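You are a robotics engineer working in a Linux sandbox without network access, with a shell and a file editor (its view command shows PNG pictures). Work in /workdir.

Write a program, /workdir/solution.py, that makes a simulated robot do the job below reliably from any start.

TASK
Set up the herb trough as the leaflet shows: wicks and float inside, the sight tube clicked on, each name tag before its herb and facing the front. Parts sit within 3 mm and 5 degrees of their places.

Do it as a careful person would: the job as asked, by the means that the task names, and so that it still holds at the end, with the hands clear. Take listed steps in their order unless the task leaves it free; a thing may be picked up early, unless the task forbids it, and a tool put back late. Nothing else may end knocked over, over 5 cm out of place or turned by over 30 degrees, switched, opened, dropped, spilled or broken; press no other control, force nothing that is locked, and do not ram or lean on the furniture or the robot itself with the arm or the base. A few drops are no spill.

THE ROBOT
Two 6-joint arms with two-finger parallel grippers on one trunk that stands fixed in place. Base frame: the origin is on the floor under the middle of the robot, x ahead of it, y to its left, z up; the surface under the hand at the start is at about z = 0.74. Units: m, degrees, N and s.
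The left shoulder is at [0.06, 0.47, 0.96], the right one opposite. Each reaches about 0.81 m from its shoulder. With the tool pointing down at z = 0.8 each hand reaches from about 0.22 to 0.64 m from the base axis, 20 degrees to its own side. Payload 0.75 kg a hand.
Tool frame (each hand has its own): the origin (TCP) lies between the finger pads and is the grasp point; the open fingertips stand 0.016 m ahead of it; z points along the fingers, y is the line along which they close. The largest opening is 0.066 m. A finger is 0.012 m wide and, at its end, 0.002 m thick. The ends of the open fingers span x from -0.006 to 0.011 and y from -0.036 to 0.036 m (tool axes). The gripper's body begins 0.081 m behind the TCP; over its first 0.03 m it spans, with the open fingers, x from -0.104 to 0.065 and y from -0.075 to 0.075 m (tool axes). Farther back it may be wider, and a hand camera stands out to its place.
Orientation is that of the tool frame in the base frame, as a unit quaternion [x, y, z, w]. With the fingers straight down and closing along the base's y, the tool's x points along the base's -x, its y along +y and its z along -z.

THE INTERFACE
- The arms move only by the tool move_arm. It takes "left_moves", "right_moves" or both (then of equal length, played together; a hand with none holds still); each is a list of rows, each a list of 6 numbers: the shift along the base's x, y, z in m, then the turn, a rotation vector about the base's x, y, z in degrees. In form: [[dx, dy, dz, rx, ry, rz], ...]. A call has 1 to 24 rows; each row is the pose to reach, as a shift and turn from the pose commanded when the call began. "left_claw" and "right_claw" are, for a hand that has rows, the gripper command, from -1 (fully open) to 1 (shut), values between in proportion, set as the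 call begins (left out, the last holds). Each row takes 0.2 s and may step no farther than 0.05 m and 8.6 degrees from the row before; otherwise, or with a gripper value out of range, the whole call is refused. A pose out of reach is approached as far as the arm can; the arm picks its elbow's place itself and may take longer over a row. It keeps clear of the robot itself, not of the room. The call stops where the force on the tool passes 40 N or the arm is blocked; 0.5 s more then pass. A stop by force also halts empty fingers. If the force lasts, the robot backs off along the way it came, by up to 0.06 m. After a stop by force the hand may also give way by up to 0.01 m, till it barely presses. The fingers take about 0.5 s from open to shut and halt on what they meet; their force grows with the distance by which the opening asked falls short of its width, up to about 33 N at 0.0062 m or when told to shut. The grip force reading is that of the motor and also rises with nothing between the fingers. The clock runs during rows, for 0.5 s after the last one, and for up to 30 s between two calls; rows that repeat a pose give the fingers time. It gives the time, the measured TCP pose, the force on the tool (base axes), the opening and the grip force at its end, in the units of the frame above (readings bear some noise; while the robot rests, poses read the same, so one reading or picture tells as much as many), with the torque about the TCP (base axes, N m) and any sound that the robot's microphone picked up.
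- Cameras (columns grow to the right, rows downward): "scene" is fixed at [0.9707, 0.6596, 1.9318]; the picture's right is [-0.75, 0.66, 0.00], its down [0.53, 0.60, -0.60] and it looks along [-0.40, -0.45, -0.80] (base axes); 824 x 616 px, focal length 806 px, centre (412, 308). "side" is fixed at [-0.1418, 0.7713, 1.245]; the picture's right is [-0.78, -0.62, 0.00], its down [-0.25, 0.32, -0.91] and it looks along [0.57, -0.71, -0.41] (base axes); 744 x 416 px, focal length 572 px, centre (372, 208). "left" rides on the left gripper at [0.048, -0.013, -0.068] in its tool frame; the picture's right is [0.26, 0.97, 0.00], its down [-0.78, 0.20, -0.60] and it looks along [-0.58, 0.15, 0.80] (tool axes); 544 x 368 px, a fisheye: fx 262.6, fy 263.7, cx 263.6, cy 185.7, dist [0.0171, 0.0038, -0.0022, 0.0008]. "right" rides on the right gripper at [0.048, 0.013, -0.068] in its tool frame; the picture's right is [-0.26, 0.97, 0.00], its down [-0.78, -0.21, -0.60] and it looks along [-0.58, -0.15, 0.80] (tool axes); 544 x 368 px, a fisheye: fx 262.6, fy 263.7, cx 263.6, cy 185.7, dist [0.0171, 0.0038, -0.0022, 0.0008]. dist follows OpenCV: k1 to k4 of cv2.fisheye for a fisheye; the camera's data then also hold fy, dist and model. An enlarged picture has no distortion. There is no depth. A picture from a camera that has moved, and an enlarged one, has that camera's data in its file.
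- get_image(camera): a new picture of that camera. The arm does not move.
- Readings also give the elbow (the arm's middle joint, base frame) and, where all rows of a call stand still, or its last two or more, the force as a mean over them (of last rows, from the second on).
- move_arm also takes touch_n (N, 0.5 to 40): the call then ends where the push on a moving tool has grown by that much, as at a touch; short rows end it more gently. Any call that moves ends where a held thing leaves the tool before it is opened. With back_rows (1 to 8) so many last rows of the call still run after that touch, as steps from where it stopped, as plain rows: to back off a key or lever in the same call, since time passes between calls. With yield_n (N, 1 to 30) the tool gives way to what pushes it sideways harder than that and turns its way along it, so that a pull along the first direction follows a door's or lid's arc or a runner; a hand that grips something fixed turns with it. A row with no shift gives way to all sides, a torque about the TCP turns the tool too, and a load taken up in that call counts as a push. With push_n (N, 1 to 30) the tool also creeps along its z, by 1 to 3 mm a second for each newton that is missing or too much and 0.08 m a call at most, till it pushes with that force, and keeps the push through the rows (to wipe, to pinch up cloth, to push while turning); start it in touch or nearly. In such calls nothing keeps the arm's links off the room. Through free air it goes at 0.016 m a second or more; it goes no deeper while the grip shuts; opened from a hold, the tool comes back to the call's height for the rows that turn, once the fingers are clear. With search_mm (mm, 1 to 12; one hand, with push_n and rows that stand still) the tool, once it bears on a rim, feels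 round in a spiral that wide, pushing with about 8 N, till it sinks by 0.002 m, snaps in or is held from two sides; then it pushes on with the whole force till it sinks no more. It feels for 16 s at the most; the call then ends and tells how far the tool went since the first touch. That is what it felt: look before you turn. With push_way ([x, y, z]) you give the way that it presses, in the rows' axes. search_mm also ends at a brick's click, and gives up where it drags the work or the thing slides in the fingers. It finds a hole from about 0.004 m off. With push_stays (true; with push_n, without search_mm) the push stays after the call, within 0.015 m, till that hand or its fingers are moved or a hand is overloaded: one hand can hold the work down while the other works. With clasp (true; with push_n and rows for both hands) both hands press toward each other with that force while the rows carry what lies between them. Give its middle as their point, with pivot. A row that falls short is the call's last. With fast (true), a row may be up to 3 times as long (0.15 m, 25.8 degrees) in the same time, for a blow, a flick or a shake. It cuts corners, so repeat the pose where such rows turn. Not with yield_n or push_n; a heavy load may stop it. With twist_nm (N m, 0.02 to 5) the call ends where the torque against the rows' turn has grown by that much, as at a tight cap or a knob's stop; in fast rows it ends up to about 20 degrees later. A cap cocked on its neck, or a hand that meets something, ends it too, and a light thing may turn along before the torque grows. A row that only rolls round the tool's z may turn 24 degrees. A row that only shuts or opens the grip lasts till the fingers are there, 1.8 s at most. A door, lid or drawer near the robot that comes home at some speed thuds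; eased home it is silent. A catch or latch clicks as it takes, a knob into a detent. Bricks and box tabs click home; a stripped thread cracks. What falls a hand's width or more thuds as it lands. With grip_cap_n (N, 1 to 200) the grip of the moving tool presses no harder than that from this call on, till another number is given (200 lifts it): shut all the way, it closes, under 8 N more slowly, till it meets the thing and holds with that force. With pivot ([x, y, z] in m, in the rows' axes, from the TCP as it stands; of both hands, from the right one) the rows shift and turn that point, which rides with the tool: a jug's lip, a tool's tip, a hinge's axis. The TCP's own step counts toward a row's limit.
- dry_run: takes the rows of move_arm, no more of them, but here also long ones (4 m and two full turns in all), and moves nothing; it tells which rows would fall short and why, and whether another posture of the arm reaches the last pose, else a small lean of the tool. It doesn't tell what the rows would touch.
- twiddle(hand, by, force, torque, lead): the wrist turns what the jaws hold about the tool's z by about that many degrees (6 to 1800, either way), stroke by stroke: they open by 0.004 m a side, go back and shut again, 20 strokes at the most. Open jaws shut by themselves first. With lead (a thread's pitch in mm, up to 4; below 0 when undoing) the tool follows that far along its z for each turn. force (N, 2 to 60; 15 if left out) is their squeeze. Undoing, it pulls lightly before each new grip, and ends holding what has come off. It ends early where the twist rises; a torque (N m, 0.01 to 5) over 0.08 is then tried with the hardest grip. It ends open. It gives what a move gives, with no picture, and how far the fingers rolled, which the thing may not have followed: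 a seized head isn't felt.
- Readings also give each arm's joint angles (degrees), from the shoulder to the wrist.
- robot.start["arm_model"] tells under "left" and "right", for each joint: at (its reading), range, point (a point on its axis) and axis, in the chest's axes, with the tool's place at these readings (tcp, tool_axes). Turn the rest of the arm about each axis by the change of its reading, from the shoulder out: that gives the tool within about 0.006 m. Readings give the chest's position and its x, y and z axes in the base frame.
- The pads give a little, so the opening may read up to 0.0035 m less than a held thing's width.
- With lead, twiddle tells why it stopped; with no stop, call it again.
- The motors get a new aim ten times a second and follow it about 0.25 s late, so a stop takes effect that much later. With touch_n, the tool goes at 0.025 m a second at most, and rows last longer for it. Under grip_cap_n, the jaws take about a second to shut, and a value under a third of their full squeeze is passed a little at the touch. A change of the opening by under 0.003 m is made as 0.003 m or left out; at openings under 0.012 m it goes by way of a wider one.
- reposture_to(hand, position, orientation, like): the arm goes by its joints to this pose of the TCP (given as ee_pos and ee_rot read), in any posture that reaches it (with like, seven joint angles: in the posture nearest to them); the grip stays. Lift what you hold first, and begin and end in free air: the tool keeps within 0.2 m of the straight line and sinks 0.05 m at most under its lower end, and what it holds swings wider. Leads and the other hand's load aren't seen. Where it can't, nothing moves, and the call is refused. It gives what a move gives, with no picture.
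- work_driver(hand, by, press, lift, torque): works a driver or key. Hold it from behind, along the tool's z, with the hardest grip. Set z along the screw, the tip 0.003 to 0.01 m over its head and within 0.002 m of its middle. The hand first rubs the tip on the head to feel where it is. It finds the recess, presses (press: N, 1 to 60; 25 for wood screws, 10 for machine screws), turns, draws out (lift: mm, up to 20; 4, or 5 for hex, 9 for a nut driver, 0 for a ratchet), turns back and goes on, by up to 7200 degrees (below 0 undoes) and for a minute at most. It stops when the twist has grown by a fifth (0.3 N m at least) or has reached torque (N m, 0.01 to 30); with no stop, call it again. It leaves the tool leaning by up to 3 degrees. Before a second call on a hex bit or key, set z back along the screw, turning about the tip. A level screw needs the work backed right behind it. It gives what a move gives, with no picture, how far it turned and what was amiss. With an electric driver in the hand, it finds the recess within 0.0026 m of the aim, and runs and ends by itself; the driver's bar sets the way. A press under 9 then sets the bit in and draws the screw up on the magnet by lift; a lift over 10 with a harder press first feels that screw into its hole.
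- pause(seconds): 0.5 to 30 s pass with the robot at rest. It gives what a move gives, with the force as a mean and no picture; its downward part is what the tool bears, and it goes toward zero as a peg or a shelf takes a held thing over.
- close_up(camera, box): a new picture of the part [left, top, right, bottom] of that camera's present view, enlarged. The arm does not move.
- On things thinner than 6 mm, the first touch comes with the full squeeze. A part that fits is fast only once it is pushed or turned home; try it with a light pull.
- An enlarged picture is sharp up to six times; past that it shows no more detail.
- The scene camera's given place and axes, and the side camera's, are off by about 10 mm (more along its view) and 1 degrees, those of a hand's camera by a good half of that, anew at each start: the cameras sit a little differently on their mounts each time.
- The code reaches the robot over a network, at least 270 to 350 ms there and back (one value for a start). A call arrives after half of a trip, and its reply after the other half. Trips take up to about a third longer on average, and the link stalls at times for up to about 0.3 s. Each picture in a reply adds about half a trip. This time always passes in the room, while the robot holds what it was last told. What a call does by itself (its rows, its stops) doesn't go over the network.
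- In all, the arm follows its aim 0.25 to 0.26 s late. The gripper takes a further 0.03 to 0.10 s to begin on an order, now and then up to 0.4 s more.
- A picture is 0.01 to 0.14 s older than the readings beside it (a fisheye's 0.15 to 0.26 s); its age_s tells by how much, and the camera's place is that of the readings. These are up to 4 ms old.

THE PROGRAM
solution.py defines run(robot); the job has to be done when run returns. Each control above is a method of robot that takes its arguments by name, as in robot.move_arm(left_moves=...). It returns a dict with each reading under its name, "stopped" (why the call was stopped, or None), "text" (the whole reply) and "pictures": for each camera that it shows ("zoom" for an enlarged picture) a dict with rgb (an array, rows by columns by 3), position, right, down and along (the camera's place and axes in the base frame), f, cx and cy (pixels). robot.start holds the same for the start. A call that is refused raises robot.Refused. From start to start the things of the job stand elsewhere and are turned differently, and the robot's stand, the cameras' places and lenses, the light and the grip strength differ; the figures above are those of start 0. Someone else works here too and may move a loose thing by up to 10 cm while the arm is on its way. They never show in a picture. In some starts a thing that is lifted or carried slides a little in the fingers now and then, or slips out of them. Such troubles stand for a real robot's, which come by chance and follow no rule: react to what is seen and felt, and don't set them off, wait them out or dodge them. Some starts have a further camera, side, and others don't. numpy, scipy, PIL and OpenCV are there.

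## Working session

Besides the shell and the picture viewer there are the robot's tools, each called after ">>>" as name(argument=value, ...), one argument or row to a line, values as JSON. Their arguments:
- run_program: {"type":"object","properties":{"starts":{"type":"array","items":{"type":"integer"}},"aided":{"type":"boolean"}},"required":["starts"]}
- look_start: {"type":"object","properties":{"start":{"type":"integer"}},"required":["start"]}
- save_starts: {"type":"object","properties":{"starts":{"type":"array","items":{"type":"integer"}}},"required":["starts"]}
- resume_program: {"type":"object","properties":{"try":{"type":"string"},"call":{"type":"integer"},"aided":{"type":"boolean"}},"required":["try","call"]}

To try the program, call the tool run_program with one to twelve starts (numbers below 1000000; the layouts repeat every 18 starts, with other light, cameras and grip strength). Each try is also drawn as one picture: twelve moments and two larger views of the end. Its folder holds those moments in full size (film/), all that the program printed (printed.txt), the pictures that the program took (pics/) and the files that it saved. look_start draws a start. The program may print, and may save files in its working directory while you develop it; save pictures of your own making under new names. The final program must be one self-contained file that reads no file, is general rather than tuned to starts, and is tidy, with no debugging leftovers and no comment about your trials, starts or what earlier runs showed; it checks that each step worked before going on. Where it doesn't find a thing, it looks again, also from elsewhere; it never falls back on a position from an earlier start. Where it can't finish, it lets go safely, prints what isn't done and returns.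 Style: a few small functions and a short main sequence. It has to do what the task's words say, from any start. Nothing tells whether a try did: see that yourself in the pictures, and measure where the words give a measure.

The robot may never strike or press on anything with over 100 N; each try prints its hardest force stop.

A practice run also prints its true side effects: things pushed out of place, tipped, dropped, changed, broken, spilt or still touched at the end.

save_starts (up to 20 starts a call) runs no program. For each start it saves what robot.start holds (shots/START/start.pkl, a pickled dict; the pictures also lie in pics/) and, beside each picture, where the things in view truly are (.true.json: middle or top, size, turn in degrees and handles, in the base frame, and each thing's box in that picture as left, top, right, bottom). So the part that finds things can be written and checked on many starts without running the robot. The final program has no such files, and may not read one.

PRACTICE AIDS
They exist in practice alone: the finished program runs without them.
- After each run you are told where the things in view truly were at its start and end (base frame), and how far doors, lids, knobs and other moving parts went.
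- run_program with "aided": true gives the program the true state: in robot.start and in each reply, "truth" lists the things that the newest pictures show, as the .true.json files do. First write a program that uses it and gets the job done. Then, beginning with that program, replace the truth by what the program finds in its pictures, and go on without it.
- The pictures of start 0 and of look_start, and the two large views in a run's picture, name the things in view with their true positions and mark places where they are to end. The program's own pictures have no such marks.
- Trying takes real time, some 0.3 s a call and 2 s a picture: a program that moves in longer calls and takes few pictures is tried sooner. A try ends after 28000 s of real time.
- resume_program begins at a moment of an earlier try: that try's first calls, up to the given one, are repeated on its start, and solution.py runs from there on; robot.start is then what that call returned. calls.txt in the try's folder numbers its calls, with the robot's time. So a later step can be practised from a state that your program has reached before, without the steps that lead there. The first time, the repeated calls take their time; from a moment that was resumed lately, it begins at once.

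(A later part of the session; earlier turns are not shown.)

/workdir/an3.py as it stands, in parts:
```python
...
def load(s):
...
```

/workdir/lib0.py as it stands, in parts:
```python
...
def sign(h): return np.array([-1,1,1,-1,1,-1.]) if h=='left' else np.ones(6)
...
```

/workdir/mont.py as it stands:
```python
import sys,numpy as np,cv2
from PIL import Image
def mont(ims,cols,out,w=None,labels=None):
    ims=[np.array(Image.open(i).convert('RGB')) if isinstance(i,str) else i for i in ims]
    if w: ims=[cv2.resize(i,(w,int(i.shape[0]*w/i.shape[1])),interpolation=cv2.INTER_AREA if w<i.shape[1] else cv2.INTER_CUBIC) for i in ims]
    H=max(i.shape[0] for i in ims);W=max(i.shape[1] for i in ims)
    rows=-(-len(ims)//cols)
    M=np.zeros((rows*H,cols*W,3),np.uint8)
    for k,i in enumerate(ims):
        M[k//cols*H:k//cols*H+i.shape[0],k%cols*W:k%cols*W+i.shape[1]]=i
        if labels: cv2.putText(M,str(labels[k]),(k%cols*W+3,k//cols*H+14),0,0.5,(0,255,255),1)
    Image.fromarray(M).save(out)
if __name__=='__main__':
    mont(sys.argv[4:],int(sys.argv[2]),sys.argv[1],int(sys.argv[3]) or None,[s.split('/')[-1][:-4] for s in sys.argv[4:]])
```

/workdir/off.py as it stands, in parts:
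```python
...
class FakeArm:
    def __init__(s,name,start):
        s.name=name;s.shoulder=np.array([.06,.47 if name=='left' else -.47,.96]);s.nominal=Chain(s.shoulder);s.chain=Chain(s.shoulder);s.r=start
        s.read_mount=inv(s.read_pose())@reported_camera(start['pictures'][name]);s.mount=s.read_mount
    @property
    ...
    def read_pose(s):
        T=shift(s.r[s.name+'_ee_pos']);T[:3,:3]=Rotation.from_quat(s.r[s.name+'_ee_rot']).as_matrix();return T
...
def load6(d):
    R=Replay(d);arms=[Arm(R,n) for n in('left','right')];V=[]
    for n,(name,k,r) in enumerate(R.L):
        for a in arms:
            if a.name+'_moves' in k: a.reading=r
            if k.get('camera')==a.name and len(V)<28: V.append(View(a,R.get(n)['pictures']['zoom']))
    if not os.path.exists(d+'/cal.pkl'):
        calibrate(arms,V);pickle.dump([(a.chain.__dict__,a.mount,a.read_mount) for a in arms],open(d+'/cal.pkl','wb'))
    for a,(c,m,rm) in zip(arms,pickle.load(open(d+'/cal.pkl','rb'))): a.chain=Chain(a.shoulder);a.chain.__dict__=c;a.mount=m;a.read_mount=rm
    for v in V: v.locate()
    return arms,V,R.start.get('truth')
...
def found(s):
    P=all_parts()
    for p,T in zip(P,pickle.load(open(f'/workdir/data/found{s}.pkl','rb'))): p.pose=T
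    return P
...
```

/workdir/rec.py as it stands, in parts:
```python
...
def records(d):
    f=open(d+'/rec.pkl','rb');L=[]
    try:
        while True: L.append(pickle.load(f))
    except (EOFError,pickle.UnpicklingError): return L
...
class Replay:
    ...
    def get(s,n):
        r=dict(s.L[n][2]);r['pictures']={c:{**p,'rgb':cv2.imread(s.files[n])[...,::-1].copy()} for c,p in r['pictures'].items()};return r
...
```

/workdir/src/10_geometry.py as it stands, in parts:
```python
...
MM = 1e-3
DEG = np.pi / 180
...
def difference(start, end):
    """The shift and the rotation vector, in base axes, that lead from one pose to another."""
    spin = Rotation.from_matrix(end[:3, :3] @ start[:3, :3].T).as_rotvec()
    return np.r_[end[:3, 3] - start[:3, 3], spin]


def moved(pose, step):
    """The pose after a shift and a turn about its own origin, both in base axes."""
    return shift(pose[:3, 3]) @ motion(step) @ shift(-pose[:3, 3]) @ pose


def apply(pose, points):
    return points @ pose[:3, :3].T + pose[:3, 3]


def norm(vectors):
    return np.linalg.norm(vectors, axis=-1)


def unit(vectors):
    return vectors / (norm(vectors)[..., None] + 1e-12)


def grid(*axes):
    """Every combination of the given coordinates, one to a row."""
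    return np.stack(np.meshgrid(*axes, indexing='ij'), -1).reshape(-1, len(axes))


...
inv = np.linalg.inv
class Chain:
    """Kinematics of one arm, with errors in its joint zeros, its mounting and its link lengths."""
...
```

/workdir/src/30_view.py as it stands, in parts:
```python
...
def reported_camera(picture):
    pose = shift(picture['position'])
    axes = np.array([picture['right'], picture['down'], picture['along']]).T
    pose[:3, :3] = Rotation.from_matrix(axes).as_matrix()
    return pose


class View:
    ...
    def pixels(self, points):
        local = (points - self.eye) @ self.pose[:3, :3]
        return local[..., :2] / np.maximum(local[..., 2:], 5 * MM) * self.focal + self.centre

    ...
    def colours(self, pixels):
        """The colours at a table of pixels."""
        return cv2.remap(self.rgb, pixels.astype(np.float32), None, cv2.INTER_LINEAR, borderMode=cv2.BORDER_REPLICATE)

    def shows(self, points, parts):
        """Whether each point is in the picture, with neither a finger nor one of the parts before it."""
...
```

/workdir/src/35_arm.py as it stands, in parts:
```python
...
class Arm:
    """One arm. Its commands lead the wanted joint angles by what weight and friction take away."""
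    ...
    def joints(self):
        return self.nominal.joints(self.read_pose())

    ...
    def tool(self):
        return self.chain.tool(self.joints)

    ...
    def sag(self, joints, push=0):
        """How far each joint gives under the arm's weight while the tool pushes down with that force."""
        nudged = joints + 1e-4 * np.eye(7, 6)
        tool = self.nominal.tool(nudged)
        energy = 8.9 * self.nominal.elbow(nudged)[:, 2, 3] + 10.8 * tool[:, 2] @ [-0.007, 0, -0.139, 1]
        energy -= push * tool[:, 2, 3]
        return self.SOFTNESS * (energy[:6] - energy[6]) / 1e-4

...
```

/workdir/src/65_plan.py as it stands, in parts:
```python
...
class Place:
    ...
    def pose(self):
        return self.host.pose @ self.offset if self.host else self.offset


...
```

```bash
cd /workdir && cat plot.py | head -30; cat > t_lag2.py <<'E'
from off import *
def table(dirs):
    D=[]
    for d in dirs:
        R=Replay(d);arms={n:Arm(R,n) for n in('left','right')}
        for n,(name,k,r) in enumerate(R.L):
            for h,a in arms.items():
                if h+'_moves' in k:
                    q0=a.joints;c0=a.nominal.joints(a.command);C=[c0]+[a.nominal.joints(moved(a.command,np.array(x)*[1,1,1,DEG,DEG,DEG])) for x in k[h+'_moves']]
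                    a.command=moved(a.command,np.array(k[h+'_moves'][-1])*[1,1,1,DEG,DEG,DEG]);a.reading=r;q=a.joints;c=C[-1]
                    if r['stopped']: a.command=a.read_pose();continue
                    D.append(dict(d=d,n=n,h=h,q=q/DEG,dq=(q-q0)/DEG,lag=(c-a.sag(q)-q)/DEG,dc=(c-c0)/DEG,last=(c-C[max(0,len(C)-3)])/DEG,rows=len(C)-1,rep=abs(C[-1]-C[-2]).max()<1e-9,gap=a.gap))
    return D
if __name__=='__main__':
    D=table(glob.glob('runs/010_start*'))
    S=[x for x in D if abs(x['dc']).max()<1e-6]
    print('still calls: moved');
    for x in sorted(S,key=lambda x:x['q'][2])[:14]: print(x['n'],x['q'][2].round(),x['dq'],x['lag'])
    for lo,hi in((0,35),(35,42),(42,50),(50,60),(60,80),(80,110),(110,170)):
        out=[]
        for j in range(6):
            v=np.array([x['lag'][j]*np.sign(x['last'][j]) for x in D if x['rep'] and lo<=x['q'][2]<hi and abs(x['last'][j])>.5 and x['dq'][j]*np.sign(x['last'][j])>.5])
            out.append('%3d %.2f±%.2f'%(len(v),np.median(v),1.48*np.median(abs(v-np.median(v)))) if len(v) else '-')
        print(lo,hi,' | '.join(out))
E
python3 t_lag2.py
```

```text
import numpy as np,cv2
COL=[(200,0,0),(0,150,0),(0,0,220),(200,120,0),(150,0,150),(0,150,150),(0,0,0)]
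def plot(series,title='',W=500,H=330,line=True):
    im=np.full((H,W,3),255,np.uint8);A=np.concatenate([np.c_[x,y] for x,y in series]);lo,hi=A.min(0),A.max(0);hi=hi+1e-9
    f=lambda P:((P-lo)/(hi-lo)*[W-20,-(H-50)]+[10,H-20]).astype(np.int32)
    z=f(np.zeros(2));cv2.line(im,(0,int(z[1])),(W,int(z[1])),(200,200,200));cv2.line(im,(int(z[0]),0),(int(z[0]),H),(200,200,200))
    for k,(x,y) in enumerate(series):
        P=f(np.c_[x,y])
        if line: cv2.polylines(im,[P],False,COL[k%7],1,cv2.LINE_AA)
        for p in P: cv2.circle(im,tuple(map(int,p)),2,COL[k%7],-1)
    cv2.putText(im,'%s x[%.3g,%.3g] y[%.3g,%.3g]'%(title,lo[0],hi[0],lo[1],hi[1]),(4,16),0,.5,(0,0,0));return im
still calls: moved
299 34.0 [ 0.    0.22  0.4   0.07 -0.71 -0.08] [ 0.09  0.05 -0.01 -0.2   0.45  0.19]
67 36.0 [ 0.    0.03 -0.26 -0.02  0.47  0.07] [ 0.13 -0.    0.15 -0.01 -0.17 -0.12]
132 37.0 [ 0.03  0.06  0.14 -0.1  -0.11  0.09] [ 0.11  1.01 -0.31  0.04  0.51 -0.05]
236 38.0 [-0.01  0.12 -0.28  0.12 -0.14 -0.03] [-0.01  0.01  0.51 -0.05 -0.26  0.11]
272 40.0 [ 0.02 -0.08  0.2  -0.09 -0.13 -0.02] [-0.03 -0.03 -0.28 -0.2   0.37  0.44]
168 41.0 [ 0.    0.03 -0.33 -0.03  0.32 -0.09] [ 0.02 -0.13  0.27  0.22 -0.19 -0.13]
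190 41.0 [ 0.02  0.02 -0.05  0.03 -0.36 -0.02] [ 0.01  0.06  0.19  0.19  0.16 -0.18]
110 42.0 [-0.    0.08  0.06  0.21 -0.58 -0.07] [ 0.08 -0.18  0.27 -0.15  0.43 -0.2 ]
201 42.0 [-0.02 -0.07  0.08  0.03 -0.5   0.18] [ 0.02 -0.27  0.25 -0.02  0.13 -0.12]
144 43.0 [ 0.04  0.04 -0.12 -0.78 -0.29  0.38] [-0.01  0.05 -0.22  0.9   0.34 -0.86]
247 44.0 [ 0.01 -0.2   0.37 -0.   -0.58 -0.04] [-0.09  0.24 -0.78  0.09  0.88  0.18]
210 44.0 [-0.02  0.    0.01  0.12 -0.18 -0.15] [-0.01  0.2  -0.22 -0.17  0.41  0.28]
86 46.0 [ 0.   -0.02  0.04 -0.01 -0.18  0.01] [ 0.02 -0.1   0.11 -0.02  0.04 -0.22]
270 47.0 [ 0.   -0.16  0.3  -0.04 -0.72  0.01] [ 0.05  0.26 -0.5  -0.12  0.56  0.3 ]
0 35 - |   4 0.57±0.09 |  13 0.71±1.64 |   1 -0.04±0.00 |   9 -0.05±0.48 |   3 -0.06±0.18
35 42 - |  16 0.82±0.35 |  35 0.30±0.77 |   4 0.12±0.10 |  40 -0.02±0.47 |   7 0.20±0.08
42 50  13 0.16±0.13 |  25 0.78±0.25 |  40 0.64±0.46 |  23 0.13±0.17 |  63 0.08±0.44 |  23 0.20±0.34
50 60   4 0.26±0.13 |  28 0.85±0.34 |  19 0.55±0.73 |   6 0.18±0.06 |  37 0.03±0.44 |  16 0.35±0.19
60 80  15 0.21±0.08 |  62 0.80±0.18 |  58 0.33±0.41 |  24 0.07±0.16 |  80 0.03±0.42 |  37 0.29±0.20
80 110  24 0.33±0.12 |  53 0.66±0.24 |  28 0.50±0.49 |  29 0.04±0.21 |  67 0.12±0.38 |  37 0.14±0.23
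110 170  18 0.24±0.13 |  37 0.47±0.28 |  30 0.32±0.37 |  19 0.02±0.26 |  43 0.18±0.51 |  26 0.19±0.55
```

```bash
cd /workdir && python3 - <<'E'
from t_lag2 import *
D=table(glob.glob('runs/010_start*'));ch=Chain(np.zeros(3))
S=[x for x in D if abs(x['dc']).max()<1e-6]
def cart(q,dq):
    q=q*DEG;q[0]=0;return difference(ch.tool(q-dq*DEG),ch.tool(q))/[MM,MM,MM,DEG,DEG,DEG]
C=np.array([cart(x['q'],x['dq']) for x in S]);print(len(C),'mean',C.mean(0),'std',C.std(0));Q=np.array([x['dq'] for x in S]);print(Q.mean(0),Q.std(0))
F=np.array([.2,.7,.5,.1,.1,.22])
for lo,hi in((0,42),(42,60),(60,90),(90,170)):
    S=[x for x in D if x['rep'] and lo<=x['q'][2]<hi and all(abs(x['last'][j])>.3 and x['dq'][j]*np.sign(x['last'][j])>.3 for j in(1,2,4))]
    E=np.array([(x['lag']-F*np.sign(x['last']))*[0,1,1,0,1,0] for x in S]);C=np.array([cart(x['q'],e) for x,e in zip(S,E)])
    print(lo,hi,len(S),'joint',E.mean(0),E.std(0),'cart',C.mean(0),C.std(0),'corr',np.corrcoef(E[:,[1,2,4]].T)[[0,0,1],[1,2,2]])
from rec import records
L=records('runs/010_start3')
for n in range(225,234): print(n,L[n][2]['right_joint angles'],np.array(L[n][1].get('right_moves'))[-1]*[1e3,1e3,1e3,1,1,1],np.array(L[n][2]['right_ee_pos'])*1e3,L[n][2]['right_ee_rot'],L[n][2]['time_s'])
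E
```

```text
72 mean [ 0.17 -0.08  0.02 -0.02 -0.06 -0.02] std [0.72 0.35 0.73 0.16 0.22 0.14]
[ 0.   -0.01  0.02 -0.04 -0.07  0.05] [0.04 0.07 0.16 0.23 0.26 0.24]
0 42 19 joint [ 0.    0.05 -0.5   0.    0.4   0.  ] [0.   0.49 0.86 0.   0.42 0.  ] cart [ 0.41  0.02  2.19  0.   -0.05  0.04] [1.29 0.15 2.27 0.01 0.24 0.11] corr [-0.91  0.78 -0.9 ]
42 60 47 joint [ 0.   -0.04 -0.22  0.    0.25  0.  ] [0.   0.31 0.51 0.   0.39 0.  ] cart [ 0.12  0.    1.49 -0.   -0.01  0.01] [0.85 0.06 1.84 0.01 0.26 0.05] corr [-0.81  0.71 -0.89]
60 90 39 joint [ 0.   -0.04 -0.26  0.    0.31  0.  ] [0.   0.28 0.42 0.   0.33 0.  ] cart [0.34 0.03 1.67 0.01 0.01 0.02] [1.04 0.1  1.45 0.03 0.19 0.05] corr [-0.81  0.46 -0.8 ]
90 170 45 joint [ 0.   -0.03 -0.3   0.    0.36  0.  ] [0.   0.26 0.35 0.   0.37 0.  ] cart [0.19 0.02 1.71 0.   0.03 0.01] [0.88 0.15 1.58 0.03 0.27 0.07] corr [-0.42  0.24 -0.87]
225 [49.1, 57.1, 0.0, 34.1, 3.4, 81.1, 0.0] [ -1.36  -1.74 -18.8   -0.63   0.77  -0.81] [451.6  -1.  868.5] [-0.411, 0.909, 0.055, 0.049] 425.0
226 [49.1, 56.9, 0.0, 33.0, 3.2, 81.5, -0.3] [ 3.77  2.96 28.1   1.76 -2.16  0.64] [453.8   0.9 876.9] [-0.414, 0.907, 0.057, 0.058] 426.2
227 [49.1, 56.8, 0.0, 32.8, 3.2, 82.0, 0.0] [-2.19 -1.29 -5.78 -0.28  0.82 -0.53] [453.4   0.  879.1] [-0.412, 0.908, 0.055, 0.055] 427.6
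228 [49.1, 56.8, 0.0, 32.8, 3.5, 81.7, 0.0] [ 0.38  1.01 -4.61 -0.32  0.3   0.49] [453.4   1.7 880. ] [-0.411, 0.908, 0.06, 0.057] 428.9
229 [49.1, 56.8, 0.0, 32.9, 3.2, 81.6, -0.3] [-0.83 -2.01  4.74 -0.02 -0.5   0.09] [453.9   0.7 879. ] [-0.414, 0.907, 0.057, 0.057] 430.1
230 [49.1, 56.8, 0.0, 32.9, 3.5, 82.4, -0.3] [-0.39  0.02 -5.51 -0.39  0.92 -0.34] [451.4  -0.5 879.1] [-0.414, 0.907, 0.056, 0.051] 431.4
231 [49.1, 56.8, 0.0, 32.8, 3.3, 81.6, -0.1] [ 1.89  1.04  0.76  0.28 -0.68 -0.1 ] [454.1   1.5 880. ] [-0.412, 0.907, 0.058, 0.059] 432.7
232 [49.1, 56.2, 0.0, 34.6, 3.3, 80.5, -0.1] [-1.81 -0.87  4.72  0.34 -0.05  0.33] [453.   -0.  876.6] [-0.412, 0.907, 0.058, 0.058] 434.0
233 [49.1, 56.2, 0.0, 36.3, 3.3, 78.9, -0.1] [ -0.46  -1.87 -27.69  -1.29   1.02  -0.46] [452.7  -0.5 867.1] [-0.411, 0.908, 0.057, 0.057] 435.5
```

```bash
cd /workdir && python3 - <<'E'
from off import *
np.set_printoptions(precision=3)
for d in ['runs/010_start3','runs/010_start0']:
    R=Replay(d);arms={n:Arm(R,n) for n in('left','right')};D={'left':[],'right':[]}
    for a,(c,m,rm) in zip(arms.values(),pickle.load(open(d+'/cal.pkl','rb'))): a.read_mount=rm
    for n,(name,k,r) in enumerate(R.L):
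        for h,a in arms.items():
            if h+'_moves' in k: a.reading=r
            if k.get('camera')==h:
                T=reported_camera(r['pictures']['zoom'])@inv(a.read_mount);D[h].append((a.nominal.joints(T)/DEG,a.joints/DEG,np.array(a.reading[h+'_joint angles'])[[0,1,3,4,5,6]],difference(T,a.read_pose())/[MM,MM,MM,DEG,DEG,DEG]))
    for h in D:
        cam,ee,jr,dc=map(np.array,zip(*D[h]));sg=np.sign([np.corrcoef(cam[:,j],jr[:,j])[0,1] for j in range(6)]);e=cam-jr*sg
        print(h,len(cam),sg,'\n ee-cam',(ee-cam).std(0),'cart',dc.std(0),'\n jr-cam',e.mean(0),e.std(0))
        ch=arms[h].nominal;c=np.array([difference(ch.tool(a*DEG),ch.tool((b*sg+e.mean(0))*DEG)) for a,b in zip(cam,jr)])/[MM,MM,MM,DEG,DEG,DEG];print(' jr cart',c.mean(0),c.std(0), 'ee-jr',(dc-c).std(0))
    print([k for k in R.L[62][2] if k!='truth'])
E
```

```text
left 44 [-1.  1.  1. -1.  1. -1.] 
 ee-cam [0.047 0.097 0.164 0.101 0.144 0.109] cart [0.328 0.309 0.47  0.083 0.097 0.048] 
 jr-cam [-0.009 -0.047  0.082  0.035 -0.028 -0.049] [0.04  0.071 0.112 0.039 0.081 0.063]
 jr cart [ 0.017 -0.015  0.001 -0.006  0.005  0.004] [0.435 0.393 0.568 0.077 0.093 0.045] ee-jr [0.297 0.298 0.371 0.067 0.076 0.057]
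right 49 [1. 1. 1. 1. 1. 1.] 
 ee-cam [0.028 0.081 0.145 0.05  0.125 0.063] cart [0.211 0.215 0.287 0.052 0.057 0.056] 
 jr-cam [-0.008 -0.023  0.036  0.002 -0.053  0.036] [0.031 0.064 0.112 0.047 0.093 0.043]
 jr cart [-0.026 -0.01  -0.027 -0.006 -0.001  0.004] [0.327 0.279 0.327 0.058 0.063 0.052] ee-jr [0.309 0.28  0.352 0.057 0.073 0.063]
['stopped', 'text', '5.02 times; it has an f, cx and cy of its own', 'pictures']
left 39 [-1.  1.  1. -1.  1. -1.] 
 ee-cam [0.051 0.126 0.252 0.065 0.134 0.074] cart [0.434 0.403 0.251 0.052 0.069 0.047] 
 jr-cam [ 0.003  0.094 -0.194  0.002  0.047 -0.049] [0.06  0.139 0.256 0.041 0.118 0.059]
 jr cart [-0.038 -0.05   0.053  0.003  0.01   0.001] [0.504 0.556 0.399 0.047 0.059 0.048] ee-jr [0.323 0.298 0.339 0.055 0.066 0.059]
right 44 [1. 1. 1. 1. 1. 1.] 
 ee-cam [0.028 0.088 0.17  0.07  0.113 0.082] cart [0.257 0.23  0.563 0.062 0.062 0.052] 
 jr-cam [ 0.014  0.077 -0.134 -0.044  0.049  0.111] [0.04  0.094 0.158 0.041 0.108 0.058]
 jr cart [ 0.002  0.054  0.03   0.     0.003 -0.004] [0.318 0.33  0.747 0.058 0.074 0.045] ee-jr [0.239 0.293 0.381 0.065 0.065 0.061]
['stopped', 'text', 'time_s', 'left_ee_pos', 'left_ee_rot', 'left_contact_force', 'left_mean force', 'left_moment', 'left_finger_gap', 'left_grip_force', 'left_joint angles', 'left_elbow', 'right_ee_pos', 'right_ee_rot', 'right_contact_force', 'right_mean force', 'right_moment', 'right_finger_gap', 'right_grip_force', 'right_joint angles', 'right_elbow', "left joints allow a turn about the tool's z of", 'chest position', 'chest axes', 'pictures']
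```

```bash
cd /workdir && cat > t_text.py <<'E'
from off import *
R={}
for s in range(9):
    arms,V,tr=load6(f'runs/006_start{s}');P=found(s)
    for p in P[5:8]:
        O=[o for o in P if o is not p]
        for v,side in itertools.product(V,(-1,1)):
            pts=apply(p.pose,grid(np.arange(-12,13),[2*side],np.arange(22,29))*MM);n=p.pose[:3,1]*side
            fac=unit(v.eye-pts[0])@n;res=fac*v.focal/norm(v.eye-pts[0])*MM
            if fac>.15 and v.shows(pts,O).all():
                g=np.log(v.colours(v.pixels(pts)[None])[...,:2].mean(-1)+8);R.setdefault((p.name,n[0]<0),[]).append((res,g.std(),fac))
for k,r in sorted(R.items()):
    r=np.array(r);print(k,*['| %d %s'%(m.sum(),np.percentile(r[m,1],[0,10,50,90,100]) if m.any() else '') for m in(r[:,0]<.35,(r[:,0]>=.35)&(r[:,0]<.55),r[:,0]>=.55)])
E
python3 t_text.py
```

```text
('basil tag', np.True_) | 32 [0.04 0.08 0.17 0.31 0.61] | 18 [0.11 0.13 0.19 0.44 0.66] | 8 [0.12 0.16 0.28 0.56 0.93]
('chives tag', np.True_) | 24 [0.03 0.05 0.11 0.2  0.26] | 5 [0.09 0.09 0.11 0.17 0.2 ] | 0 
('sage tag', np.False_) | 7 [0.03 0.03 0.04 0.07 0.09] | 2 [0.04 0.04 0.06 0.08 0.09] | 0 
('sage tag', np.True_) | 22 [0.06 0.06 0.11 0.15 0.17] | 0  | 0 
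```

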